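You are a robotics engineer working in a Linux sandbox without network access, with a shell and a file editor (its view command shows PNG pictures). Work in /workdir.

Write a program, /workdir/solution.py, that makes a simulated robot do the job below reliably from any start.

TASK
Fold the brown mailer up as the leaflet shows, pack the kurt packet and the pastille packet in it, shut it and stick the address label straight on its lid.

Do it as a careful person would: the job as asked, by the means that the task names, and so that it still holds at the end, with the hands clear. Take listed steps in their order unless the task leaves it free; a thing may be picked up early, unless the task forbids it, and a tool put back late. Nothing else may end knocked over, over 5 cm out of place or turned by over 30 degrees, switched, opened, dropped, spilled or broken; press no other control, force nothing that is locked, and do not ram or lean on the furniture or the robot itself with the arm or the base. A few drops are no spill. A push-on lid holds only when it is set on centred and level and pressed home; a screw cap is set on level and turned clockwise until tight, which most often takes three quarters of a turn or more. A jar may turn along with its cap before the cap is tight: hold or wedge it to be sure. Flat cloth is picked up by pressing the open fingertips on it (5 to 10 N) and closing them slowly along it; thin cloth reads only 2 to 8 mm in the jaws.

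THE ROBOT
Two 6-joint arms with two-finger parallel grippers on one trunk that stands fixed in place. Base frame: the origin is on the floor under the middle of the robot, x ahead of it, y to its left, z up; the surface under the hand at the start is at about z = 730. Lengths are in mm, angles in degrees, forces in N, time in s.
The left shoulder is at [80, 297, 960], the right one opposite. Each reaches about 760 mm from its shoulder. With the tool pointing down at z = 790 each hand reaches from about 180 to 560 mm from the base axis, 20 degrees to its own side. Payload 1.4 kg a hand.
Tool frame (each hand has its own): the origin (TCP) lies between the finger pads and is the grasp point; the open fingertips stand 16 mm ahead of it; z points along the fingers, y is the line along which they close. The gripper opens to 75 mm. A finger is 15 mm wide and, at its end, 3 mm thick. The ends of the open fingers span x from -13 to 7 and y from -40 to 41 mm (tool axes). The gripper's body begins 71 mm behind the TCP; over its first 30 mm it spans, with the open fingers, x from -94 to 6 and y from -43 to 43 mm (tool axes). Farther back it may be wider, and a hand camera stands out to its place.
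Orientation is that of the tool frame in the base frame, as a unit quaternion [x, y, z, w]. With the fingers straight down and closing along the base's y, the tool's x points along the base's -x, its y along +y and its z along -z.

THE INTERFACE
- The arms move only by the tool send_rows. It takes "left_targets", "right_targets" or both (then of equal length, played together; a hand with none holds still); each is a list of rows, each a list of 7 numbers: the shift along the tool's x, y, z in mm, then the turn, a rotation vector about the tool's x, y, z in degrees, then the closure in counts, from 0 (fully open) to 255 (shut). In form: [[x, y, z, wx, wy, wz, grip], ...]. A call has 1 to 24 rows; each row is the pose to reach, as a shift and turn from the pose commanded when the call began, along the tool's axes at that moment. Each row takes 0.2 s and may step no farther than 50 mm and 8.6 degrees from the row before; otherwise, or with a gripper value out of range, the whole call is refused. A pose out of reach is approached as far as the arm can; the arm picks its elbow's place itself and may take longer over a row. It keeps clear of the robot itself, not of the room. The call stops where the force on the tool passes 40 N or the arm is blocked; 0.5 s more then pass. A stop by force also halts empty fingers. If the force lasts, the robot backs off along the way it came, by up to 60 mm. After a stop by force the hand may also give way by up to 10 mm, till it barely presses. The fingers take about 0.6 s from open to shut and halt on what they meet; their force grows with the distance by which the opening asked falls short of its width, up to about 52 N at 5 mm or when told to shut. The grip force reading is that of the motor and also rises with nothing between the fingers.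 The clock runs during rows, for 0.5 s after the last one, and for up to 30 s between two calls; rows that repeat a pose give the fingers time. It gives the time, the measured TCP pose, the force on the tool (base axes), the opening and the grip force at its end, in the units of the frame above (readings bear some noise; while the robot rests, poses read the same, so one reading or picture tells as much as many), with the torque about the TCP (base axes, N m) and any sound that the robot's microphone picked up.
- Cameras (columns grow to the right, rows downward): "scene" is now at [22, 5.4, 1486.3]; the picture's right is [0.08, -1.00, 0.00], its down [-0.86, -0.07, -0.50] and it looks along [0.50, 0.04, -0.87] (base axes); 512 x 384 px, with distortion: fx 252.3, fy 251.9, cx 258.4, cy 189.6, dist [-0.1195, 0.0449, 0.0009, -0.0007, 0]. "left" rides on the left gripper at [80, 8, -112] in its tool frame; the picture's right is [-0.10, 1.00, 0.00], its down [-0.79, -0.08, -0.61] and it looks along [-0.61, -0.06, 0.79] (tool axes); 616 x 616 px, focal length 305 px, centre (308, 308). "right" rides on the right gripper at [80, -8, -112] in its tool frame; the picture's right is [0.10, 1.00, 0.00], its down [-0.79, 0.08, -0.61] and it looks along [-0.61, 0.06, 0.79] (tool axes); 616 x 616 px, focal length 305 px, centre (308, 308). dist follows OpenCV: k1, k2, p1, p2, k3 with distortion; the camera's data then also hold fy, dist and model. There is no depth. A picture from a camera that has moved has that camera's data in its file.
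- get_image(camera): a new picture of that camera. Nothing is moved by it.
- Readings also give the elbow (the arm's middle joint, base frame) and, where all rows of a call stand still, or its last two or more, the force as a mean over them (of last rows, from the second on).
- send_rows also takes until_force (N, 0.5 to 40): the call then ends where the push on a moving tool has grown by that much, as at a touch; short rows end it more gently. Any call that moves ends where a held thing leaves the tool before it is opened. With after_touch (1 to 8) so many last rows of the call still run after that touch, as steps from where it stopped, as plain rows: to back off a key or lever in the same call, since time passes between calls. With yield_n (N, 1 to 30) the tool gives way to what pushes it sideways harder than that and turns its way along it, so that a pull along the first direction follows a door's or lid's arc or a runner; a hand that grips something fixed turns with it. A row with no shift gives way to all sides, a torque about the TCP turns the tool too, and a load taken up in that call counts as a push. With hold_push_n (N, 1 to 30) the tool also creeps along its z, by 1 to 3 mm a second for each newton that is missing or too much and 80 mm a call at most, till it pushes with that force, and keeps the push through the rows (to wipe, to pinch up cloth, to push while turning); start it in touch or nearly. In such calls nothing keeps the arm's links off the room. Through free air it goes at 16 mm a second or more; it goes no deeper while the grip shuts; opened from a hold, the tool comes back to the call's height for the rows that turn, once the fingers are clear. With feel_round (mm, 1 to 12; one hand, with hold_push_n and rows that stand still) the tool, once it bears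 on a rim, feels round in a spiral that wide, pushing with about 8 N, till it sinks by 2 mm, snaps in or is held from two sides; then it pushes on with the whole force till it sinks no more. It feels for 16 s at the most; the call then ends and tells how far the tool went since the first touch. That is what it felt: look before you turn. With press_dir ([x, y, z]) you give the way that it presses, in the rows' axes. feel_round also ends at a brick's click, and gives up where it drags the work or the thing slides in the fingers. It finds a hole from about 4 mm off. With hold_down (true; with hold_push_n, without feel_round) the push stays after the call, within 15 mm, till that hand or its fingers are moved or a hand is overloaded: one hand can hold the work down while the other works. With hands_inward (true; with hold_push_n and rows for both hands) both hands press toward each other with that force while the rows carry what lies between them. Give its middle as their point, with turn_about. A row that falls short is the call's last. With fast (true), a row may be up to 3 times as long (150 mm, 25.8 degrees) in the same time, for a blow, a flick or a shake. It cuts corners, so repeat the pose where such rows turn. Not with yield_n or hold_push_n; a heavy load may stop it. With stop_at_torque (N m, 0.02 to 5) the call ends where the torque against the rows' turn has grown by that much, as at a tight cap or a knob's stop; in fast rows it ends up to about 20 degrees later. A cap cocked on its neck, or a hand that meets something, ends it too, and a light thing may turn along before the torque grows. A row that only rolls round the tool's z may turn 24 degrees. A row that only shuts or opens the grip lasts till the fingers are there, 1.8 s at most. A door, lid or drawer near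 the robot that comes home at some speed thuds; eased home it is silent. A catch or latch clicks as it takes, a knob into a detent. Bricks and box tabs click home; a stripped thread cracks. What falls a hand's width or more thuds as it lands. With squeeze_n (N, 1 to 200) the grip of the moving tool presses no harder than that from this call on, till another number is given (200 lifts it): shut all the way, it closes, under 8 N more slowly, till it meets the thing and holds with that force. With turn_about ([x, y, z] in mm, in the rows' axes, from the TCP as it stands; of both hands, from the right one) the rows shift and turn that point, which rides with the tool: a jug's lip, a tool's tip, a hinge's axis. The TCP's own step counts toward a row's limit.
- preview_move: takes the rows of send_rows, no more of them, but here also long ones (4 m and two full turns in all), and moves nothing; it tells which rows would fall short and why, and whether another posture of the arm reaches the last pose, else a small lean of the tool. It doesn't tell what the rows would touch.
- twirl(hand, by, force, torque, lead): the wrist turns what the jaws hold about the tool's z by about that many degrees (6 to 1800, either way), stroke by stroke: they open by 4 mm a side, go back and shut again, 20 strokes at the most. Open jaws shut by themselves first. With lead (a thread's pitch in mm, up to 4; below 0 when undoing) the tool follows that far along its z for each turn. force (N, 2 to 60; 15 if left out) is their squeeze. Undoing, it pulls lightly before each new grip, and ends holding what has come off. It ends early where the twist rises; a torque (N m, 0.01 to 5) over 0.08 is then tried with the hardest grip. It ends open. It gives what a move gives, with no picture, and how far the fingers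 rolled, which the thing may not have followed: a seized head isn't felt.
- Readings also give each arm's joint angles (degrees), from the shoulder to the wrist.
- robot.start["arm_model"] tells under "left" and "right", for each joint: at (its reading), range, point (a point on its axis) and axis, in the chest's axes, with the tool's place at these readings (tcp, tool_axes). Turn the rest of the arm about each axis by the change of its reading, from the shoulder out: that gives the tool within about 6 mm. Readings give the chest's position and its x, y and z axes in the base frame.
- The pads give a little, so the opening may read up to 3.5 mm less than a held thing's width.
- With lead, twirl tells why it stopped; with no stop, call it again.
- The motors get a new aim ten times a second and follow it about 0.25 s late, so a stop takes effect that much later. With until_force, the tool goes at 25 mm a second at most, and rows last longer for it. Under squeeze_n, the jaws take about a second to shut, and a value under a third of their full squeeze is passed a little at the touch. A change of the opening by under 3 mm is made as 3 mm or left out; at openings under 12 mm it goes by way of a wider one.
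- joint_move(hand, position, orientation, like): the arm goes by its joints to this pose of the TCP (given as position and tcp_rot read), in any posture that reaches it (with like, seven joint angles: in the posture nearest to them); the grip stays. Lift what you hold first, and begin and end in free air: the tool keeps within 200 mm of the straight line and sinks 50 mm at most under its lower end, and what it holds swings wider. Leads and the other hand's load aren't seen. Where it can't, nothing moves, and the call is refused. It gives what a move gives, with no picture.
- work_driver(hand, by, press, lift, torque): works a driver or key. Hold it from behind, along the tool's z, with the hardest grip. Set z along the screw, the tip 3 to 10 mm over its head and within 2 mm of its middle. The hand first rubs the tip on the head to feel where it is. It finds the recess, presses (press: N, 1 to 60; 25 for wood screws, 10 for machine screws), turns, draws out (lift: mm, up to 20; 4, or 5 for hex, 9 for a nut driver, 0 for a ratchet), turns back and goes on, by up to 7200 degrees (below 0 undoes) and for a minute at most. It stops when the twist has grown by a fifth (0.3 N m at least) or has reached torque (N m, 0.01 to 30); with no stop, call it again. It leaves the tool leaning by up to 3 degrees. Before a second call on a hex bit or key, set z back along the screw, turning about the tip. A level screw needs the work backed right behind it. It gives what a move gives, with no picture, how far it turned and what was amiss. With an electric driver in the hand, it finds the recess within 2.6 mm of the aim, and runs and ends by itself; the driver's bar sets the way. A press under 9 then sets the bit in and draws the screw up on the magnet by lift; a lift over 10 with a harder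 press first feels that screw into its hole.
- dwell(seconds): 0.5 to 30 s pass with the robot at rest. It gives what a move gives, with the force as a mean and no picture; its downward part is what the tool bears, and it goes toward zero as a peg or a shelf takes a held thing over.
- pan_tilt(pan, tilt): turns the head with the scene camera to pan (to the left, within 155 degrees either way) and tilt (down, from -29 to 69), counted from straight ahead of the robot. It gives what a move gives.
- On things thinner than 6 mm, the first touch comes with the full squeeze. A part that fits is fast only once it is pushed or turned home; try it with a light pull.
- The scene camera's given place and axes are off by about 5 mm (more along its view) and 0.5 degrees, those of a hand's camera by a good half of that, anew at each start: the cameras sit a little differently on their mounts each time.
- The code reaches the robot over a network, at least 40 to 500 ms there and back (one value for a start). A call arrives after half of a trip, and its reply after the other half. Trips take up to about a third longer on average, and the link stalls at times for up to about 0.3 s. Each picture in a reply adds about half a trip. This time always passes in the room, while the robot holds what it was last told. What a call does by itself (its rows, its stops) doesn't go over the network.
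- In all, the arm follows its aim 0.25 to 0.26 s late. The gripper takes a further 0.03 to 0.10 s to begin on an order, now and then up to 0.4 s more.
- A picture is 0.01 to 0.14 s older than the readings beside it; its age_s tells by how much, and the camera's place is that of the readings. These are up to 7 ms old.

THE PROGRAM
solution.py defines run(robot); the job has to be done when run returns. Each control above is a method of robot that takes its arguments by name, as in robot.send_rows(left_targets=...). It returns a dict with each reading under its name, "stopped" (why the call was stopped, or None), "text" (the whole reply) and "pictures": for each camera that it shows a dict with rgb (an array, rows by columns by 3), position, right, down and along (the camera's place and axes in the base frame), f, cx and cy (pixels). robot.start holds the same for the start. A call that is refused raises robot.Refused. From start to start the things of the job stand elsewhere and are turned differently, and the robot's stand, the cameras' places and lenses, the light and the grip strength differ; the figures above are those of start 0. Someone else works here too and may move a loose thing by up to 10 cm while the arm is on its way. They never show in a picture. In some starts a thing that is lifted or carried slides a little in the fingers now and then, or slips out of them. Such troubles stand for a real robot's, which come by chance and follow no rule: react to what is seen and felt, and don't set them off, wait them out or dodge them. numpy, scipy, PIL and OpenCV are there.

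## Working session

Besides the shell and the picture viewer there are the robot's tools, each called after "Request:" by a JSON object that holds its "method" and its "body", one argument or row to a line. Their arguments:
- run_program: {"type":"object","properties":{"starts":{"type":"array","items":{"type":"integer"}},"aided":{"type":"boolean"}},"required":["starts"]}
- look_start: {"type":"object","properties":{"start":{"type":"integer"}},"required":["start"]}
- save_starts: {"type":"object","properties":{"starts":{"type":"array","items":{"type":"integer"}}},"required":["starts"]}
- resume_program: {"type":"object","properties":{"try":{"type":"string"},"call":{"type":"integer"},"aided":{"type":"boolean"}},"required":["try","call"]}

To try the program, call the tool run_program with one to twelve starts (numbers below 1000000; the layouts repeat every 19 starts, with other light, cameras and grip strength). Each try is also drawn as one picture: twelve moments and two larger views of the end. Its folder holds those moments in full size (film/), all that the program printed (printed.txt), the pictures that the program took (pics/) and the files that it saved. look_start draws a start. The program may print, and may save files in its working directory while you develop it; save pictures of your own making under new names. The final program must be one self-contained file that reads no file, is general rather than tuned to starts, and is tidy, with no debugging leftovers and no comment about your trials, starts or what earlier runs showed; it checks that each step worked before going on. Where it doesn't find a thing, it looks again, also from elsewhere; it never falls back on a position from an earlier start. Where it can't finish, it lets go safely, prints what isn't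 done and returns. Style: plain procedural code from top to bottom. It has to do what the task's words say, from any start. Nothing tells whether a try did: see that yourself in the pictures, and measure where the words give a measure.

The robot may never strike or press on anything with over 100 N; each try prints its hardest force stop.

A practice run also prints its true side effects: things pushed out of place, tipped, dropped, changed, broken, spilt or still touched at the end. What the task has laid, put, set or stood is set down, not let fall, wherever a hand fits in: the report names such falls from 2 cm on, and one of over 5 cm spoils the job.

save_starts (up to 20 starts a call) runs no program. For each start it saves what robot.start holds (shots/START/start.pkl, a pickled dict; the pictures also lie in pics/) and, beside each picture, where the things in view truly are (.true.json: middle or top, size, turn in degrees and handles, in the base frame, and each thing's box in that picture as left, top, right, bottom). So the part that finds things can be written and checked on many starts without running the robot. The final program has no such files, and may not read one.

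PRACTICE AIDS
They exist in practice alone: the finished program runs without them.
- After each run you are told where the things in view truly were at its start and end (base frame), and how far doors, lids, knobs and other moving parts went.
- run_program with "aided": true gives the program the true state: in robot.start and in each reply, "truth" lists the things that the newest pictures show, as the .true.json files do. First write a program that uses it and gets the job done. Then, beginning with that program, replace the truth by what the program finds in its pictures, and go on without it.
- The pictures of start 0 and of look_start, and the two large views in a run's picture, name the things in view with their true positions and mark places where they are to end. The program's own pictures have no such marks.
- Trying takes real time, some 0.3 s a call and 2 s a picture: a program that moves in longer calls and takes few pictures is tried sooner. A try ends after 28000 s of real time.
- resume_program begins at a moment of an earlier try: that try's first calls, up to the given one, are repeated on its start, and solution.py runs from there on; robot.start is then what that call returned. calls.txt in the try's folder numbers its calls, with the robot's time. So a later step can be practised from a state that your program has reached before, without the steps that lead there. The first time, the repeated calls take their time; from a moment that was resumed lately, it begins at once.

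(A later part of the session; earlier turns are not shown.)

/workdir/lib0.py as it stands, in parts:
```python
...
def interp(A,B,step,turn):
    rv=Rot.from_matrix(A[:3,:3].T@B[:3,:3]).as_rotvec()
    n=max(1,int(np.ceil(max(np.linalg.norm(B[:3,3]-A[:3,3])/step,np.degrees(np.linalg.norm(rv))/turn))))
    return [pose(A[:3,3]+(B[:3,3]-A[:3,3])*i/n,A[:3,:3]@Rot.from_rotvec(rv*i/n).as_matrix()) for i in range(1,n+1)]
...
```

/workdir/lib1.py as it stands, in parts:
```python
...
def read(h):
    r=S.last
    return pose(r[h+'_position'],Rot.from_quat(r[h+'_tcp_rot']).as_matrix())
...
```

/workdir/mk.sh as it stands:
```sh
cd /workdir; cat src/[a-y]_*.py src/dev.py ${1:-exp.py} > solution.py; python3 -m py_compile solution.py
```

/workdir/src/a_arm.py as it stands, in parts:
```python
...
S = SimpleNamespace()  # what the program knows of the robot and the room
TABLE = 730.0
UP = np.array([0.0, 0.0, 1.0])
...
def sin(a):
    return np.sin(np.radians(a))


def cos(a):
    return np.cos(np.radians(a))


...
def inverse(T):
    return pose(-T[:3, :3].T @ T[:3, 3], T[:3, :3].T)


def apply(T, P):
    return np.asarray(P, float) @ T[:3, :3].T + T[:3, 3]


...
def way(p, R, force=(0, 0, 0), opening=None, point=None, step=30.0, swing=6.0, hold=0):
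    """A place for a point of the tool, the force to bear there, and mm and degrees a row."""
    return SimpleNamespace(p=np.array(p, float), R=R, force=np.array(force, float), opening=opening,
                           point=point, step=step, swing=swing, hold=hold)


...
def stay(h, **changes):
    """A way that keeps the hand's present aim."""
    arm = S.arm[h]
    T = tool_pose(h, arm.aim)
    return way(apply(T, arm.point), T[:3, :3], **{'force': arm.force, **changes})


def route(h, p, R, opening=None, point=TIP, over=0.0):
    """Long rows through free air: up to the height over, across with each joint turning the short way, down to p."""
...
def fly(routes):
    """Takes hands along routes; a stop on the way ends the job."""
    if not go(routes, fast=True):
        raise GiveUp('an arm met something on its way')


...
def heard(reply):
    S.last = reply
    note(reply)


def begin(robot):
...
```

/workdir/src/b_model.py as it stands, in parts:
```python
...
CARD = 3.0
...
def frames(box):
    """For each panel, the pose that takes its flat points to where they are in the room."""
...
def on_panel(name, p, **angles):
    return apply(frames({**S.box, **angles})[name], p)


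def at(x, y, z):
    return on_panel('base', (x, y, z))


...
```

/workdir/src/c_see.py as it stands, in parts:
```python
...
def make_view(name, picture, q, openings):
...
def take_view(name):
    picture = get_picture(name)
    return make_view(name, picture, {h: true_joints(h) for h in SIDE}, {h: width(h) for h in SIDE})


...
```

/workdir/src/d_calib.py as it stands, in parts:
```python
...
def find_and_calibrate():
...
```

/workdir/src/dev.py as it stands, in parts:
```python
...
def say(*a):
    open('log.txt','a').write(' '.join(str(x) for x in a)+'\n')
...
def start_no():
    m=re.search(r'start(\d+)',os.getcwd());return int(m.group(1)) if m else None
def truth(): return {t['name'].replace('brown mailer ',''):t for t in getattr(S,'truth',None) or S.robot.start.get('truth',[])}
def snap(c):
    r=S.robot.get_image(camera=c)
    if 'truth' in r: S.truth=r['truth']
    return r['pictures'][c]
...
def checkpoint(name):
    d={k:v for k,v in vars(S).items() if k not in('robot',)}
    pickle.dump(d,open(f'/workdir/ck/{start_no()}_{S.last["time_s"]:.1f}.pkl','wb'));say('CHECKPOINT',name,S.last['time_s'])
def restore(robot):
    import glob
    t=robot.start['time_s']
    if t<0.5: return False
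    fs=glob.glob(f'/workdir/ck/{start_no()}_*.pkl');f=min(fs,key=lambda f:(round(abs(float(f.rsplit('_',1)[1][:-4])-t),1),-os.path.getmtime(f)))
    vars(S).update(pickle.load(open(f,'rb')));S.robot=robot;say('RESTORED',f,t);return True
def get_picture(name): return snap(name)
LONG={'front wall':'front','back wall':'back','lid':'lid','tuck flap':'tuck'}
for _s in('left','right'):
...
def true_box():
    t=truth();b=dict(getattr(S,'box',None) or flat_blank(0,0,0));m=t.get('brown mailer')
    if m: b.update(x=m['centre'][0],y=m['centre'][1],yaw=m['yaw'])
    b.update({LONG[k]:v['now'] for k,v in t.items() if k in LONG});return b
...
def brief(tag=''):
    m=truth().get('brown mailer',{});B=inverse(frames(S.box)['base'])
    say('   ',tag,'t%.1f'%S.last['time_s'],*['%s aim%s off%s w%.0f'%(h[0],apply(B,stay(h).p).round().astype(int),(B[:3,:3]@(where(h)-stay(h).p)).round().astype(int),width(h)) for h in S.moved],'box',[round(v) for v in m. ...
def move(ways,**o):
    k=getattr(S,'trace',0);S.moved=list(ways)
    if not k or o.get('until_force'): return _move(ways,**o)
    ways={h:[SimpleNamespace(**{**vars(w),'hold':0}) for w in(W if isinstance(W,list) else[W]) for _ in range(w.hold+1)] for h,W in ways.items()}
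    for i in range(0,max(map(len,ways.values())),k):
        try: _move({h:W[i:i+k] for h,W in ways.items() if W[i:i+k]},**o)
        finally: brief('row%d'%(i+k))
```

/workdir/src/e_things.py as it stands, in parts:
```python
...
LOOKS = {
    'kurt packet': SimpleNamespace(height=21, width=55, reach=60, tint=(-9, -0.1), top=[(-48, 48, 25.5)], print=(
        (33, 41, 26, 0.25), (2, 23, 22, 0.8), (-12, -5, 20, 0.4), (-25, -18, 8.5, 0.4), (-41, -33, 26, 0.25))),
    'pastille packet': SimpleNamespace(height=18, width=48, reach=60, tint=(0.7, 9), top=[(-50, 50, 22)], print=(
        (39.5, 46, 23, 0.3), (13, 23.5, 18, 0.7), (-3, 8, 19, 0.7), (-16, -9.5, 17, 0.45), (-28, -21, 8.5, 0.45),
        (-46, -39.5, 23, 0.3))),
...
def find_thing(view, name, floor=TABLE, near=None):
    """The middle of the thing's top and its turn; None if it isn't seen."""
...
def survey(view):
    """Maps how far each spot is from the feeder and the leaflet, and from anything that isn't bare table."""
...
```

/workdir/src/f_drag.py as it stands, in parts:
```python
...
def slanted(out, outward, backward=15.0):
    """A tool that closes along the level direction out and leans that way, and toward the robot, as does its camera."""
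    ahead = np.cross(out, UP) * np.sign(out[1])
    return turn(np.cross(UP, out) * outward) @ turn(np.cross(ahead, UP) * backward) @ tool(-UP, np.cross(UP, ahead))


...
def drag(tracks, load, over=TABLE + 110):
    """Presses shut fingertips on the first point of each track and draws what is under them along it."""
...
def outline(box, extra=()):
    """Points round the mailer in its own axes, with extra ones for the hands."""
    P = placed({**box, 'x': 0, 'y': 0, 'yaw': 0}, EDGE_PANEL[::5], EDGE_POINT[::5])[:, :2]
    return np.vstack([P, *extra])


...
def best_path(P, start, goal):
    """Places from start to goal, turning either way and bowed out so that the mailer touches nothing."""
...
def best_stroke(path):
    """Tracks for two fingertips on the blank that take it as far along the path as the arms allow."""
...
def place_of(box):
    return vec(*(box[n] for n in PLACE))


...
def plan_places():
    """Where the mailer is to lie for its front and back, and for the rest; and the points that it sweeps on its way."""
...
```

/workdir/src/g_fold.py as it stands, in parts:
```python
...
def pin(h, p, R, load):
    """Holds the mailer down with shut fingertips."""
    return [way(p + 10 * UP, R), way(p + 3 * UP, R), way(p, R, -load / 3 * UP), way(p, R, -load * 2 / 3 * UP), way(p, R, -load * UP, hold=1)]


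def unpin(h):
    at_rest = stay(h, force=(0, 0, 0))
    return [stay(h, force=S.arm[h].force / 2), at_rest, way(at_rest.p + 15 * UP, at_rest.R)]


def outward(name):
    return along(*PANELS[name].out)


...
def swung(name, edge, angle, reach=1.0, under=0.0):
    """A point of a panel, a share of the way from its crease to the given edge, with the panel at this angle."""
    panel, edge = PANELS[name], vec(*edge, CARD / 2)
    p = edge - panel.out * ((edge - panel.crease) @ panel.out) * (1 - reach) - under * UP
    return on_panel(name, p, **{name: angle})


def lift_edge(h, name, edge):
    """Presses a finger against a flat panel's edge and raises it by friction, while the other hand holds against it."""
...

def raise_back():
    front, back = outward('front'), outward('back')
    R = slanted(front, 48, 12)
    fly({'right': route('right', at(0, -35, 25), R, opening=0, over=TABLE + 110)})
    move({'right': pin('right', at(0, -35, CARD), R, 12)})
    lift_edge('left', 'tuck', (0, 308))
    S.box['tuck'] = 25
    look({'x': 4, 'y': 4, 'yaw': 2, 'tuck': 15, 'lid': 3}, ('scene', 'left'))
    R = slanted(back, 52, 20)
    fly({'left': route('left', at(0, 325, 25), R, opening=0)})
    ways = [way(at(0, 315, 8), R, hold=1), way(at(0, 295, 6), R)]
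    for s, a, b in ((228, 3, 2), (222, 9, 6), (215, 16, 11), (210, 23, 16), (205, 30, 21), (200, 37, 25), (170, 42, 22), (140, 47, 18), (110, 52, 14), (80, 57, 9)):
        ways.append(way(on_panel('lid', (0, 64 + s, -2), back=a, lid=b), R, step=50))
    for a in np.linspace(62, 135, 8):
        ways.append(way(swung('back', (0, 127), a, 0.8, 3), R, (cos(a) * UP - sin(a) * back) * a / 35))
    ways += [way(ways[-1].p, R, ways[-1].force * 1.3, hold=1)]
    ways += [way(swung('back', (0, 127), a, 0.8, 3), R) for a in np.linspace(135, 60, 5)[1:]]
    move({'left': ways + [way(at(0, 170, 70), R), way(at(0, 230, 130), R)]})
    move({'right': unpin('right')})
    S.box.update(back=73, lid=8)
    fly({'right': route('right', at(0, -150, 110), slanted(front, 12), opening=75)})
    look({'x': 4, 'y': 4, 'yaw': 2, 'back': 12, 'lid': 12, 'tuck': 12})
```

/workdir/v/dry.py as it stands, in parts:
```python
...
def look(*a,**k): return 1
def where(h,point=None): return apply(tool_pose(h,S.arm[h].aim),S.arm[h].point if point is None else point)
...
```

View /workdir/v/a.jpg

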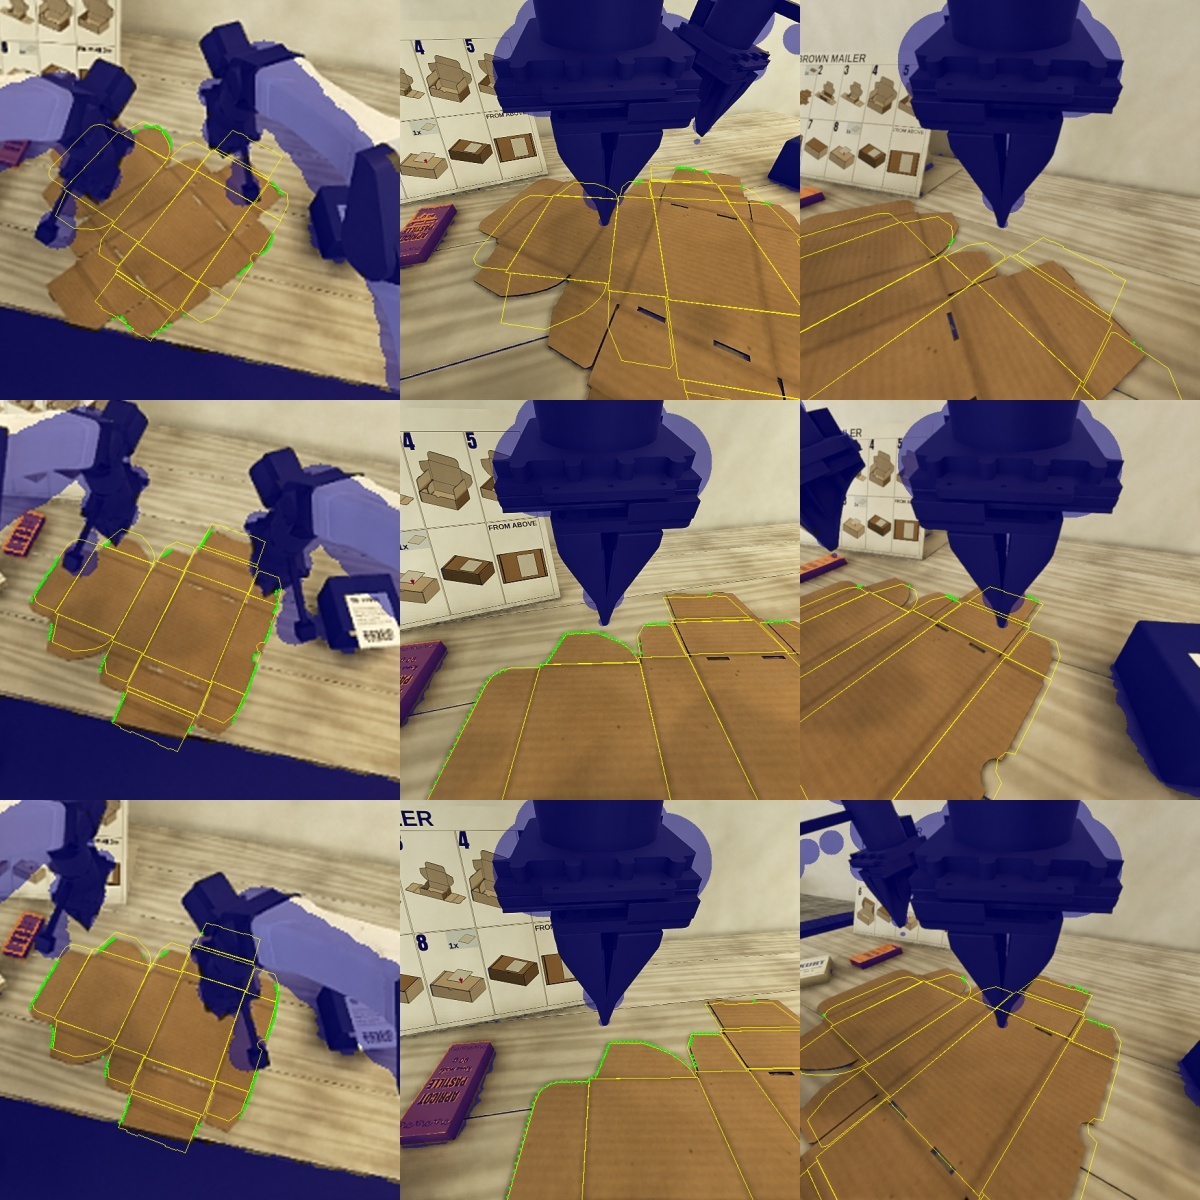

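```bash
cd /workdir && grep -l -i "drag\|stroke" runs/0[01]*/solution.py | tr '\n' ' '; echo; for d in runs/009_start12 runs/010_start23 runs/012_start12 runs/013_start50 runs/019_start4; do echo == $d; cat $d/log.txt $d/printed.txt 2>/dev/null | cut -c1-170 | head -14; done
```

```text
runs/008_start23/solution.py runs/008_start4/solution.py runs/008_start42/solution.py 
== runs/009_start12
OUT OF REACH right [438.4  96.2 790. ] [36.8 82.5 13.8 72.6 67.4 27.1]
OUT OF REACH right [438.4  96.2 745. ] [36.8 87.5 13.8 67.7 67.4 27.1]
OUT OF REACH right [438.4  96.2 727. ] [36.8 89.5 13.8 65.7 67.4 27.1]
touch r t 4.4 tip [ 2.7 56.4  5. ] dq [-0.  -2.4  3.  -0.4 -0.2 -0.7] F [4.4 2.2 4. ] [427.0, 150.0, 731.0] -168.0 0 {}
OUT OF REACH right [438.4  96.2 727. ] [36.8 89.5 13.8 65.7 67.4 27.1]
pin r t 5.6 tip [ 2.9 58.   2.4] dq [-0.2 -1.4  1.6  0.3 -0.4 -0.8] F [ 2.1  0.9 11.3] [427.0, 150.0, 731.0] -168.0 0 {}
TRIAL 25 2
down l t 9.1 tip [  31.5 -136.     1.1] dq [ 0.  -1.2 -0.1  1.4  0.2  1.2] F [2.1 0.3 8.8] [427.0, 150.0, 731.0] -168.0 0 {}
in l t 11.2 tip [  27.9 -123.9    2.4] dq [-0.1 -0.5 -0.2  0.5  1.1 -0.1] F [ 1.5 -3.  -2.2] [427.0, 150.0, 732.0] -168.0 0 {}
press l t 12.9 tip [  28.  -123.6    2.4] dq [ 0.  -0.3 -0.2  0.3  1.   0. ] F [ 2.8 -1.3 -3.1] [427.0, 150.0, 732.0] -168.0 0 {}
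lift 5 l t 14.2 tip [  29.8 -121.9    4.6] dq [-0.   0.4 -0.5  0.5  0.4  0.2] F [ 0.4 -0.3 -4.6] [427.0, 150.0, 732.0] -168.0 0 {}
lift 15 l t 16.3 tip [  29.7 -113.9   14.5] dq [ 0.5  0.3 -0.2 -0.4 -0.7  0.7] F [-1.4 -1.6 -3.8] [427.0, 150.0, 732.0] -168.0 0 {}
TRIAL 10 3
down l t 20.4 tip [  30.5 -138.    -0.7] dq [-0.1 -0.6 -0.4  1.4  0.5  0.4] F [ 1.9 -1.4  8.2] [427.0, 150.0, 732.0] -168.0 0 {}
== runs/010_start23
touch l t 4.0 tip [-39.7  -4.7   2.3] dq [ 0.3 -1.2  0.6  1.  -0.1  0.6] F [-2.6 -1.5 11.7] [339.0, 92.0, 731.0] -81.0 0 {}
pin l t 5.0 tip [-41.   -4.2   1.1] dq [ 0.1 -1.   0.6  0.9 -0.   0.5] F [-2.8  0.  21.1] [339.0, 92.0, 731.0] -81.0 0 {}
TRIAL 3 6
down r t 7.8 tip [236.7   0.7   0.9] dq [ 0.4 -0.9 -0.2  0.9 -0.2 -0.6] F [0.8 0.8 8.7] [339.0, 92.0, 731.0] -81.0 0 {}
in r t 9.7 tip [231.1   0.5   1.9] dq [-0.8 -0.3 -0.2  1.3  1.1 -0.8] F [10.1 -6.5  3.3] [339.0, 92.0, 731.0] -81.0 0 {}
press r t 10.7 tip [230.8   0.2   1.8] dq [-0.1 -0.  -0.6  1.1  0.6 -0.1] F [ 1.7  8.7 -1. ] [339.0, 92.0, 731.0] -81.0 0 {}
lift 5 r t 12.2 tip [230.7   0.3   2.7] dq [ 0.1  0.5  0.1 -0.3  0.9 -0.4] F [ 2.3  9.2 -4.1] [339.0, 92.0, 731.0] -81.0 0 {}
lift 15 r t 13.8 tip [230.5  -0.1  12. ] dq [ 0.1  0.6  0.  -0.2  0.9 -0.4] F [ 2.6  8.5 -2.5] [339.0, 92.0, 731.0] -81.0 0 {'riw': 2, 'rwt': 2, 'row': 3}
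arc 15 r t 15.1 tip [226.   -0.1  30.1] dq [ 0.2  0.6  0.2 -0.5  1.  -0.4] F [ 2.2  6.4 -2.4] [339.0, 92.0, 731.0] -81.0 0 {'riw': 8, 'rwt': 9, 'row': 5}
arc 30 r t 16.6 tip [210.1   0.   61. ] dq [ 0.2  0.5  0.4 -0.9  0.1 -0.3] F [ 2.7  0.8 -3.7] [339.0, 92.0, 731.0] -81.0 0 {'riw': 14, 'rwt': 18, 'row': 14}
arc 45 r t 18.0 tip [179.   -0.3  86.4] dq [ 0.4  1.3  0.1 -1.8 -2.4  0.7] F [-0.6  0.4 -4.5] [339.0, 92.0, 731.0] -81.0 0 {'rwt': 4, 'riw': -2}
arc 60 r t 19.5 tip [157.3  -0.7  99.7] dq [ 0.8  1.8  0.6 -2.3 -0.1  0.3] F [ 0.2  1.9 -3.9] [339.0, 92.0, 731.0] -81.0 0 {'rwt': 4, 'riw': -2}
pic r t 19.5 tip [157.3  -0.7  99.7] dq [ 0.8  1.8  0.6 -2.3 -0.1  0.3] F [ 0.2  1.9 -3.9] [339.0, 92.0, 731.0] -81.0 0 {'rwt': 4, 'riw': -2}
off r t 20.6 tip [176.4   4.1 132.3] dq [-0.3 -0.3  1.  -2.1  0.1  0.3] F [ 0.9 -1.7 -2.5] [339.0, 92.0, 731.0] -81.0 0 {'rwt': 4, 'riw': -2}
== runs/012_start12
touch r t 5.0 tip [32.8 31.9  6.2] dq [ 0.1 -1.  -0.1  0.2 -0.3 -0.7] F [2.5 1.  6.2] [427.0, 150.0, 731.0] -168.0 0 {}
pin r t 6.4 tip [35.1 32.9  2.5] dq [-0.  -0.7  0.1  0.2 -0.8 -0.7] F [ 2.  -0.2 18.1] [427.0, 150.0, 731.0] -168.0 0 {}
TRIAL 6 6
down l t 9.2 tip [  37.  -134.9   -1.2] dq [ 0.2 -0.7 -0.1  1.1 -0.1  0.7] F [ 1.2 -1.2  8. ] [427.0, 150.0, 731.0] -168.0 0 {}
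in l t 11.2 tip [  37.8 -123.1   -0.6] dq [-0.4 -0.4 -0.2  1.6  0.3 -0.2] F [ 5.7 -8.   4.5] [427.0, 150.0, 731.0] -168.0 0 {}
press l t 12.5 tip [  37.4 -122.9   -0.1] dq [-0.3 -0.2 -0.3  1.4  0.2  0. ] F [-1.6 -4.  -1. ] [427.0, 150.0, 731.0] -168.0 0 {}
arc 10 l t 13.9 tip [  37.8 -122.7    5.3] dq [ 0.1  0.5  0.2  0.   0.8 -0.2] F [-8.  -2.8 -5.4] [427.0, 150.0, 731.0] -168.0 0 {'fw': 5}
arc 20 l t 15.4 tip [  37.3 -122.5    9.1] dq [-0.   1.5  0.1 -0.6  1.3 -0.6] F [-7.4 -2.3 -5.9] [427.0, 150.0, 731.0] -168.0 0 {'fw': 8}
arc 35 l t 17.0 tip [ 40.5 -95.   27. ] dq [ 0.8  1.1  0.2 -1.  -3.7  0.1] F [-5.9  2.4 -2.5] [427.0, 150.0, 731.0] -168.0 0 {}
arc 50 l t 18.7 tip [ 40.8 -92.3  35.7] dq [ 0.6  1.2  0.5 -1.  -1.9 -0.2] F [-6.5  2.  -3.6] [427.0, 150.0, 731.0] -168.0 0 {}
arc 65 l t 20.3 tip [ 39.1 -85.   39.5] dq [ 0.6  1.3  1.  -1.9 -0.1 -0.2] F [-6.5 -0.2 -2.7] [427.0, 150.0, 731.0] -168.0 0 {}
off l t 21.4 tip [ 32.1 -98.   68.4] dq [-0.3 -0.2  0.4 -1.   0.  -0.2] F [ 1.2  1.3 -3.4] [427.0, 150.0, 731.0] -168.0 0 {}
dwell l t 25.2 tip [ 35.3 -99.7  70.8] dq [-0.4 -0.4  0.1  0.5  0.  -0.8] F [ 1.2  0.9 -3.4] [427.0, 150.0, 731.0] -168.0 0 {}
== runs/013_start50
touch r t 4.6 tip [36.4 26.3  6. ] dq [-0.1 -1.4  0.4  1.1 -0.3 -0.6] F [4.8 4.2 7.2] [427.0, 150.0, 731.0] -168.0 0 {}
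pin r t 5.9 tip [46.2 26.2 -5.7] dq [ 0.3 -0.5  1.2  0.8 -1.1 -0.6] F [ 4.5  6.3 29. ] [427.0, 150.0, 731.0] -168.0 0 {}
TRIAL 6 14
down l t 8.5 tip [  37.7 -135.    -1.2] dq [ 0.3 -0.8  0.1  1.   0.   0.6] F [-0.8 -2.1  8. ] [427.0, 150.0, 731.0] -168.0 0 {}
in l t 10.3 tip [  39.  -123.5   -0.7] dq [-0.4 -0.4 -0.1  1.7  0.3 -0.1] F [ 6.7 -7.8  4.1] [427.0, 150.0, 731.0] -168.0 0 {}
press l t 11.4 tip [  37.8 -120.5   -0.2] dq [-0.  -0.2 -0.4  1.3 -0.2  0.2] F [ -1.  -11.   -0.7] [427.0, 150.0, 731.0] -168.0 0 {}
TEXT ['left hand out of reach, approached as far as the arm can: row 3 (row 3: the arm would meet the other arm; short by 3.0 mm and 0.0 degrees)']
arc 10 l t 12.6 tip [  38.2 -120.3    2. ] dq [-0.1  1.3 -0.1 -0.3 -0.3  0.1] F [  0.3 -12.6  -6.7] [427.0, 150.0, 731.0] -168.0 0 {'fw': 2}
TEXT ['left hand out of reach, approached as far as the arm can: row 1 (row 1: the arm would meet the other arm; short by 4.0 mm and 0.0 degrees)']
arc 20 l t 13.4 tip [  37.9 -120.1    2.5] dq [-0.5  2.5  0.5 -2.1 -0.4 -0.3] F [  0.1 -12.6  -6.6] [427.0, 150.0, 731.0] -168.0 0 {'fw': 2}
TEXT ['left hand out of reach, approached as far as the arm can: row 2 (row 2: the arm would meet the other arm; short by 3.0 mm and 0.0 degrees)']
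arc 30 l t 14.4 tip [  37.9 -120.1    2.5] dq [-1.1  3.5  1.3 -3.9 -0.4 -0.9] F [ -0.8 -14.4  -6.8] [427.0, 150.0, 731.0] -168.0 0 {'fw': 2}
TEXT ['left hand out of reach, approached as far as the arm can: row 3 (row 3: the arm would meet the other arm; short by 3.0 mm and 1.0 degrees)']
arc 45 l t 15.5 tip [  37.7 -119.5    2.8] dq [-2.3  4.6  2.8 -6.3 -0.4 -2.2] F [  1.  -13.6  -6.2] [427.0, 150.0, 731.0] -168.0 0 {'fw': 2}
== runs/019_start4
```

```bash
cd /workdir && for d in runs/008_start23 runs/008_start4; do echo == $d; cat $d/log.txt $d/printed.txt 2>/dev/null | cut -c1-200 | head -12; done; tail -32 runs/008_start4/solution.py | cut -c1-200; grep -v "^ *$" runs/020_start54/log.txt | cut -c1-170 | head -30
```

```text
== runs/008_start23
/workdir/runs/008_start23
variant 20 8
 l t 3.6 tip [-69.  -16.5   2.3] dq [-0.5 -0.   0.8  3.1 -0.3 -0.9] [339.0, 92.0, 731.0] -81.0 0 {}
side down r t 5.9 tip [245.4  -5.9  -3.2] dq [-0.4  0.3  0.7  0.   0.4 -0.6] [339.0, 92.0, 731.0] -81.0 0 {}
side in r t 7.5 tip [230.7  -2.   -3.1] dq [-0.4  0.3  0.   0.6  2.2 -0.7] [339.0, 93.0, 731.0] -81.0 0 {}
side arc 10 r t 8.8 tip [221.5   0.4  22.2] dq [ 0.2 -0.2  0.1  0.1  1.1  0.1] [339.0, 93.0, 731.0] -81.0 0 {'riw': 1}
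side arc 25 r t 10.0 tip [210.1  -0.1  50.5] dq [ 0.2  0.1  0.3 -0.5  0.6  0.4] [339.0, 92.0, 731.0] -81.0 0 {'riw': 1}
side arc 50 r t 11.5 tip [176.2  -0.8  92.4] dq [ 0.3  0.6 -0.3  0.1  0.3  0.1] [339.0, 92.0, 731.0] -81.0 0 {'riw': 1}
side arc 90 r t 13.4 tip [ 98.   -3.1 122.5] dq [ 0.3 -0.3  0.8 -0.3  0.2 -0. ] [339.0, 92.0, 731.0] -81.0 0 {'riw': 1}
pic r t 13.4 tip [ 98.   -3.1 122.5] dq [ 0.3 -0.3  0.8 -0.3  0.2 -0. ] [339.0, 92.0, 731.0] -81.0 0 {'riw': 1}
side off r t 14.7 tip [119.   -2.2 108.3] dq [0.  0.1 0.2 0.2 0.3 0.5] [339.0, 92.0, 731.0] -81.0 0 {'riw': 1}
dwell r t 17.3 tip [118.8   0.5 108.7] dq [-0.2  0.   0.3 -0.5 -0.1 -0.3] [339.0, 92.0, 731.0] -81.0 0 {'riw': 1}
== runs/008_start4
/workdir/runs/008_start4
variant 45 8
 l t 4.0 tip [-67.4 -15.9   2.1] dq [-0.3 -0.   0.9  2.6 -0.3 -0.5] [339.0, 92.0, 731.0] -81.0 0 {}
side down r t 7.4 tip [246.4  -1.6  -4.5] dq [-0.4  0.3  0.2 -0.2  1.2 -1.1] [339.0, 92.0, 731.0] -81.0 0 {}
STOP stopped in row 5 (right hand): the force on the tool passed its limit at 40 N (the readings are from after the stop); the commanded pose is now the measured one
side in r t 9.0 tip [229.6  -1.5  -2. ] dq [0. 0. 0. 0. 0. 0.] [339.0, 92.0, 731.0] -81.0 0 {}
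side arc 10 r t 10.5 tip [219.2  -2.6  20.3] dq [ 0.1  0.4 -0.2  0.6  0.2 -0.2] [339.0, 92.0, 731.0] -81.0 0 {}
side arc 25 r t 11.8 tip [210.   -4.1  49.8] dq [ 0.   0.6 -0.1  0.8  0.2 -0.6] [339.0, 92.0, 731.0] -81.0 0 {}
side arc 50 r t 13.6 tip [177.7  -2.4  90.8] dq [ 0.3  0.8 -0.8  1.3  1.  -0.3] [339.0, 92.0, 731.0] -81.0 0 {}
side arc 90 r t 15.5 tip [ 99.8  -2.2 116.3] dq [ 0.3  0.7  0.1  0.2  1.1 -0.9] [339.0, 92.0, 731.0] -81.0 0 {}
pic r t 15.5 tip [ 99.8  -2.2 116.3] dq [ 0.3  0.7  0.1  0.2  1.1 -0.9] [339.0, 92.0, 731.0] -81.0 0 {}
side off r t 17.4 tip [124.4   1.2 102.2] dq [-0.5  0.6  0.2 -0.1  1.3 -0.9] [339.0, 92.0, 731.0] -81.0 0 {}
def lean_tool(d,lean,flip=1):
    d=np.array(d,float);a=np.radians(lean)
    return tool(Md(-d*np.sin(a)+[0,0,-np.cos(a)]),Md(d)*flip)
def fold(h,hinge,d,L,lean,flip,over,angles,tag):
    hinge=np.array(hinge,float);d=np.array(d,float);R=lean_tool(d,lean,flip);up=np.array([0,0,1.])
    go(**{h:[way(M(hinge+d*(L+12)+up*40),R,grip=255),way(M(hinge+d*(L+12)+up*1),R,F=[0,0,-3],step=15,hold=1)]});rep(h,tag+' down')
    go(**{h:[way(M(hinge+d*(L-over)+up*1),R,F=[0,0,-1],step=5,hold=1)]});rep(h,tag+' in')
    snap(h)
    a0=0
    for a1 in angles:
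        ws=[]
        for a in np.radians(np.linspace(a0,a1,int((a1-a0)/7)+2)[1:]):
            ws.append(way(M(hinge+(L-over)*(d*np.cos(a)+up*np.sin(a))+up),R))
        go(**{h:ws});rep(h,tag+' arc %d'%a1);a0=a1
    snap('scene');snap(h);rep(h,'pic')
    go(**{h:[way(M(hinge+d*20+up*110),R)]});rep(h,tag+' off')
    S.last=S.robot.dwell(seconds=2);rep(h,'dwell')
def run(robot):
    init(robot);true_frame();log(os.getcwd())
    V=start_no()//19 if start_no() is not None else int(robot.start['pictures']['scene']['f']*10)%3
    lean,over=[(45,8),(20,8),(55,20)][V];log('variant',lean,over)
    Rl=lean_tool([-1,0,0],25)
    go(left=way(M([-40,-20,80]),Rl,grip=255),right=way(M([200,0,130]),DOWN,grip=255))
    go(left=way(M([-60,0,3]),Rl,F=[0,0,-8],step=20,hold=1));rep('left')
    fold('right',[98,0,0],[1,0,0],131,lean,-1,over,[10,25,50,90],'side')
    go(left=way(M([-60,0,60]),Rl),right=way(M([120,-40,130]),DOWN))
    go(left=way(M([-30,55,3]),Rl,F=[0,0,-4],step=20,hold=1));rep('left')
    go(left=way(M([-30,55,3])+[110,0,0],Rl,F=[1,0,-4],step=15,hold=1));rep('left','dragged')
    go(left=way(M([-30,55,60])+[110,0,0],Rl));true_frame()
    go(left=[way(M([-75,-30,40]),Rl),way(M([-75,-30,3]),Rl,F=[0,0,-8],step=20,hold=1)]);rep('left')
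    fold('right',[45,-64,0],[0,-1,0],62,min(lean,40),1,over,[15,40,90,125],'front')
    snap('scene');rep('right')
RESTORED /workdir/ck/54_72.3.pkl 73.0
anchored l t 74.2 at [-258.1 -219.9  229.9] dq [ 0.3 -0.1  0.4  0.5  1.1  1. ] F [ 1.3 -1.7 -2. ] w 75.0 [441.0, 25.0, 731.0] -105.0 0 {F: 10, iR: 17}
room 29.995512477037536 [ 0.4 -0.4 -0.8]
above l t 79.4 at [ -42.8 -140.7   16.5] dq [-0.2  0.4  0.3 -0.   0.1  0.7] F [-0.3  0.3  3.3] w 75.0 [441.0, 25.0, 731.0] -105.0 0 {F: 10, iR: 17}
low l t 81.0 at [ -44.7 -141.1    0.2] dq [-0.3  0.2  0.4  0.7  0.   0.5] F [ 0.2 -0.8  5.2] w 75.0 [441.0, 25.0, 731.0] -105.0 0 {F: 10, iR: 17}
settled l t 84.5 at [ -36.6 -128.8    7.5] dq [-0.  -0.1 -0.9  0.1  0.   0.1] F [-2.   1.5 -5.8] w 75.0 [441.0, 25.0, 731.0] -105.0 0 {F: 10, iR: 17}
under l t 86.3 at [ -36.3 -122.1    1.2] dq [ 0.5  0.3 -0.   0.5 -0.8  0.2] F [-0.9 -8.1  3.7] w 75.0 [441.0, 25.0, 731.0] -105.0 0 {F: 10, iR: 17}
cmd 31 F 0.0 l t 88.1 at [ -39.3 -121.    17.5] dq [ 0.2  0.5  0.5  1.4 -1.5  0.3] F [ 2.1 -2.8 -6.8] w 75.0 [441.0, 25.0, 731.0] -105.0 0 {F: 18, iR: 17}
cmd 39 F 2.3 l t 89.5 at [ -41.2 -119.9   22.5] dq [ 0.2  0.4  0.4  2.4 -1.3  0. ] F [ 2.1 -5.8 -8.6] w 75.0 [441.0, 25.0, 731.0] -105.0 0 {F: 23, iR: 17}
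cmd 45 F 5.1 l t 90.9 at [ -40.9 -114.9   29.7] dq [ 0.2 -0.4  0.8  2.  -1.2 -0.4] F [ 0.4 -7.9 -7.9] w 75.0 [441.0, 25.0, 731.0] -105.0 0 {F: 35, iR: 17}
cmd 57 F 6.8 l t 92.3 at [-36.7 -79.5  53.8] dq [-0.2 -0.9 -0.7 -1.3  0.2 -0.8] F [ 0.3 -3.8 -8.2] w 75.0 [441.0, 25.0, 731.0] -105.0 0 {F: 80, iR: 17}
   pin r t 92.3 at [23.5 20.4  8.7] dq [ 0.5 -1.2  1.2 -1.3 -0.9  0.5] F [-1.   1.3 19.3] w 0.0 [441.0, 25.0, 731.0] -105.0 0 {F: 80, iR: 17}
RELEASED from 79 l t 95.1 at [ -41.1 -113.2   17.6] dq [-0.2  0.2  0.4 -0.2 -0.4  0. ] F [-1.9  1.6  3.4] w 75.0 [441.0, 25.0, 731.0] -105.0 0 {F: 40, iR: 17}
cmd 63 F 0.0 l t 102.6 at [ -36.2 -103.3   39.2] dq [ 0.4  0.1  0.6  1.7 -1.7  0.2] F [ 1.7 -3.1 -6. ] w 0.0 [442.0, 25.0, 731.0] -106.0 0 {F: 53, iR: 17}
cmd 75 F 1.8 l t 104.0 at [-36.8 -86.1  46.9] dq [ 0.2  0.   0.2  0.8 -1.2 -0.1] F [ -1.3 -10.    3.3] w 0.0 [442.0, 25.0, 731.0] -106.0 0 {F: 73, iR: 17}
cmd 90 F 2.1 l t 105.3 at [-36.3 -71.3  49.6] dq [ 0.3  0.1  0.4 -0.1 -1.  -0.3] F [ -0.3 -11.1   2.7] w 0.0 [442.0, 25.0, 731.0] -106.0 0 {F: 87, iR: 17}
   pin r t 105.3 at [24.2 21.   8.4] dq [ 0.4 -1.2  1.3 -1.4 -0.9  0.4] F [-1.2  2.1 18.5] w 0.0 [442.0, 25.0, 731.0] -106.0 0 {F: 87, iR: 17}
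RELEASED from 87 l t 108.6 at [ -36.  -119.5   19.8] dq [ 0.5 -0.1  0.3  1.2 -1.2  0.7] F [-1.8 -1.   5.8] w 0.0 [442.0, 25.0, 731.0] -106.0 0 {F: 35, iR: 17}
cmd 61 F 0.0 l t 111.3 at [-37.5 -99.1  40.3] dq [ 0.5  0.1  0.3  1.1 -0.6  0.1] F [ 2.4 -1.9 -6.3] w 0.0 [442.0, 25.0, 731.0] -106.0 0 {F: 58, iR: 17}
cmd 80 F 0.5 l t 113.1 at [-37.5 -83.4  47.4] dq [ 0.4 -0.   0.2  1.2 -0.7 -0.2] F [ -0.5 -10.7   3.3] w 0.0 [442.0, 25.0, 731.0] -106.0 0 {F: 75, iR: 17}
cmd 96 F 1.5 l t 114.5 at [-37.  -68.1  47.6] dq [ 0.3  0.3  0.1  0.9 -1.  -0. ] F [  0.4 -10.5   1.2] w 0.0 [442.0, 25.0, 731.0] -106.0 0 {F: 90, iR: 17}
cmd 111 F 2.6 l t 115.9 at [-36.8 -55.   44.8] dq [ 0.4  0.3  0.3  0.5 -0.8  0.1] F [  0.1 -12.2   1.6] w 0.0 [442.0, 24.0, 731.0] -106.0 0 {F: 105, iR: 17}
cmd 120 F 3.7 l t 117.3 at [-37.2 -47.6  43.2] dq [ 0.4  0.1  0.5  0.3 -0.7 -0.6] F [  0.2 -11.1   2.4] w 0.0 [442.0, 24.0, 731.0] -106.0 0 {F: 113, iR: 17}
cmd 120 F 5.0 l t 118.9 at [-37.5 -44.7  43.7] dq [ 0.2  0.4 -0.1  0.5 -0.7 -0.6] F [  0.3 -10.6   2.4] w 0.0 [442.0, 24.0, 731.0] -106.0 0 {F: 116, iR: 17}
   pin r t 118.9 at [24.2 21.   8.4] dq [ 0.4 -1.2  1.3 -1.4 -0.9  0.4] F [-0.2  2.7 17.9] w 0.0 [442.0, 24.0, 731.0] -106.0 0 {F: 116, iR: 17}
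RELEASED from 115 l t 122.1 at [ -41.7 -102.6   32.9] dq [-0.4  0.1  0.1 -0.1 -0.2 -0. ] F [-2.1  1.3  4.1] w 0.0 [442.0, 25.0, 731.0] -106.0 0 {F: 62, iR: 17}
cmd 90 F 0.0 l t 125.1 at [-38.2 -72.5  48.1] dq [ 0.2  0.2  0.2  0.7 -0.8 -0.1] F [ 0.  -8.6  1.4] w 0.0 [442.0, 25.0, 731.0] -106.0 0 {F: 85, iR: 17}
cmd 106 F 1.0 l t 126.5 at [-38.  -58.5  47.3] dq [ 0.2  0.2 -0.   1.1 -0.8  0. ] F [ 0.3 -9.6  2.1] w 0.0 [442.0, 25.0, 731.0] -106.0 0 {F: 100, iR: 17}
cmd 121 F 2.3 l t 127.9 at [-37.7 -45.3  43.3] dq [ 0.3  0.2 -0.1  1.  -0.5  0. ] F [ -1.4 -10.2   2.1] w 0.0 [442.0, 24.0, 731.0] -106.0 0 {F: 114, iR: 17}
cmd 136 F 3.5 l t 129.3 at [-38.2 -35.3  37. ] dq [ 0.2 -0.2  0.2  1.  -0.5 -0.1] F [ -2.6 -11.4   7.1] w 0.0 [442.0, 24.0, 731.0] -106.0 0 {F: 127, iR: 17}
```

```bash
cd /workdir && python3 - <<'E'
import re
s=open('src/c_see.py').read()
s=s.replace("""    picture = get_picture(name)
    return make_view(name, picture,""","""    heard(S.robot.get_image(camera=name))
    return make_view(name, S.last['pictures'][name],""")
open('src/c_see.py','w').write(s)
s=open('src/g_fold.py').read()
i=s.index('def raise_back')
s=s[:i]+'''def hold_down(h, p, R, load=12):
    fly({h: route(h, p + 22 * UP, R, opening=0, over=TABLE + 110)})
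    move({h: pin(h, p, R, load)})


def raise_tuck():
    hold_down('right', at(0, 222, CARD), slanted(outward('front'), 45, 12))
    lift_edge('left', 'tuck', (0, 308))
    move({'right': unpin('right')})
    S.box['tuck'] = 25


def raise_back():
    front, back = outward('front'), outward('back')
    hold_down('right', at(0, 20, CARD), slanted(front, 40, 12))
    look({'x': 4, 'y': 4, 'yaw': 2, 'tuck': 15, 'lid': 3}, ('scene', 'left'))
    R = slanted(back, 52, 20)
    fly({'left': route('left', at(0, 325, 25), R, opening=0)})
    ways = [way(at(0, 315, 8), R, hold=1), way(at(0, 295, 6), R)]
    for s, a, b in ((228, 3, 2), (222, 9, 6), (215, 16, 11), (210, 23, 16), (205, 30, 21), (200, 37, 25), (170, 42, 22), (140, 47, 18), (110, 52, 14), (80, 57, 9)):
        ways.append(way(on_panel('lid', (0, 64 + s, -2), back=a, lid=b), R, step=50))
    for a in np.linspace(62, 135, 8):
        ways.append(way(swung('back', (0, 127), a, 0.8, 3), R, (cos(a) * UP - sin(a) * back) * a / 35))
    ways += [way(ways[-1].p, R, ways[-1].force * 1.3, hold=1)]
    ways += [way(swung('back', (0, 127), a, 0.8, 3), R) for a in np.linspace(135, 60, 5)[1:]]
    move({'left': ways + [way(at(0, 170, 70), R), way(at(0, 230, 130), R)]})
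    move({'right': unpin('right')})
    S.box.update(back=73, lid=0)
    fly({'right': route('right', at(0, -150, 110), slanted(front, 12), opening=75) + [stay('right', hold=1)][:0]})
    look({'x': 4, 'y': 4, 'yaw': 2, 'back': 12, 'lid': 12, 'tuck': 12})
'''
open('src/g_fold.py','w').write(s)
s=open('src/dev.py').read()
s=s.replace("def get_picture(name): return snap(name)\n","")
s=s.replace("""    m=truth().get('brown mailer',{});B=inverse(frames(S.box)['base'])
""","""    m=truth().get('brown mailer',{});B=inverse(frames(S.box)['base'])
    if getattr(S,'slip',0) and m:
        TB=inverse(frames(true_box())['base']);say('    ',tag,*['%s on%s off%s F%s'%(h[0],apply(TB,where(h)).round().astype(int),(where(h)-stay(h).p).round().astype(int),np.round(S.last[h+'_ft_force']).astype(int)) for h in S.moved],m['centre'],m['yaw']);return
""")
open('src/dev.py','w').write(s)
E
cat > exp.py <<'E'
def work():
    if not hasattr(S,'stage'):
        view=find_and_calibrate()
        S.things = {name: find_thing(view, name) for name in LOOKS};survey(view);plan_places()
        V=start_no()//19-3
        tracks, reached = best_stroke(best_path(outline(S.box), place_of(S.box), S.first_place))
        say('variant',V,'plan',reached,{h:(T[0],T[-1],len(T)) for h,T in tracks.items()})
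        S.slip=1;S.trace=(3,24,24,24)[V]
        if V==3: tracks={h:np.column_stack([np.interp(np.arange(0,len(T)-.9,1/3),np.arange(len(T)),c) for c in T.T]) for h,T in tracks.items()}
        drag(tracks,(7,4,12,7)[V]);snap('scene');brief()
        return
    look({'x': 15, 'y': 15, 'yaw': 7})
    S.trace=3
    raise_tuck()
    raise_back()
    checkpoint('back')
def run(robot):
    begin(robot);restore(robot)
    try: work()
    except GiveUp as e: say('GAVE UP',e)
E
sh mk.sh; grep -n " 10[67]\.[0-9] s" runs/022_start29/calls.txt
```

```text
68:68 107.0 s send_rows
69:69 107.2 s get_image
70:70 107.6 s get_image
71:71 107.9 s get_image
```

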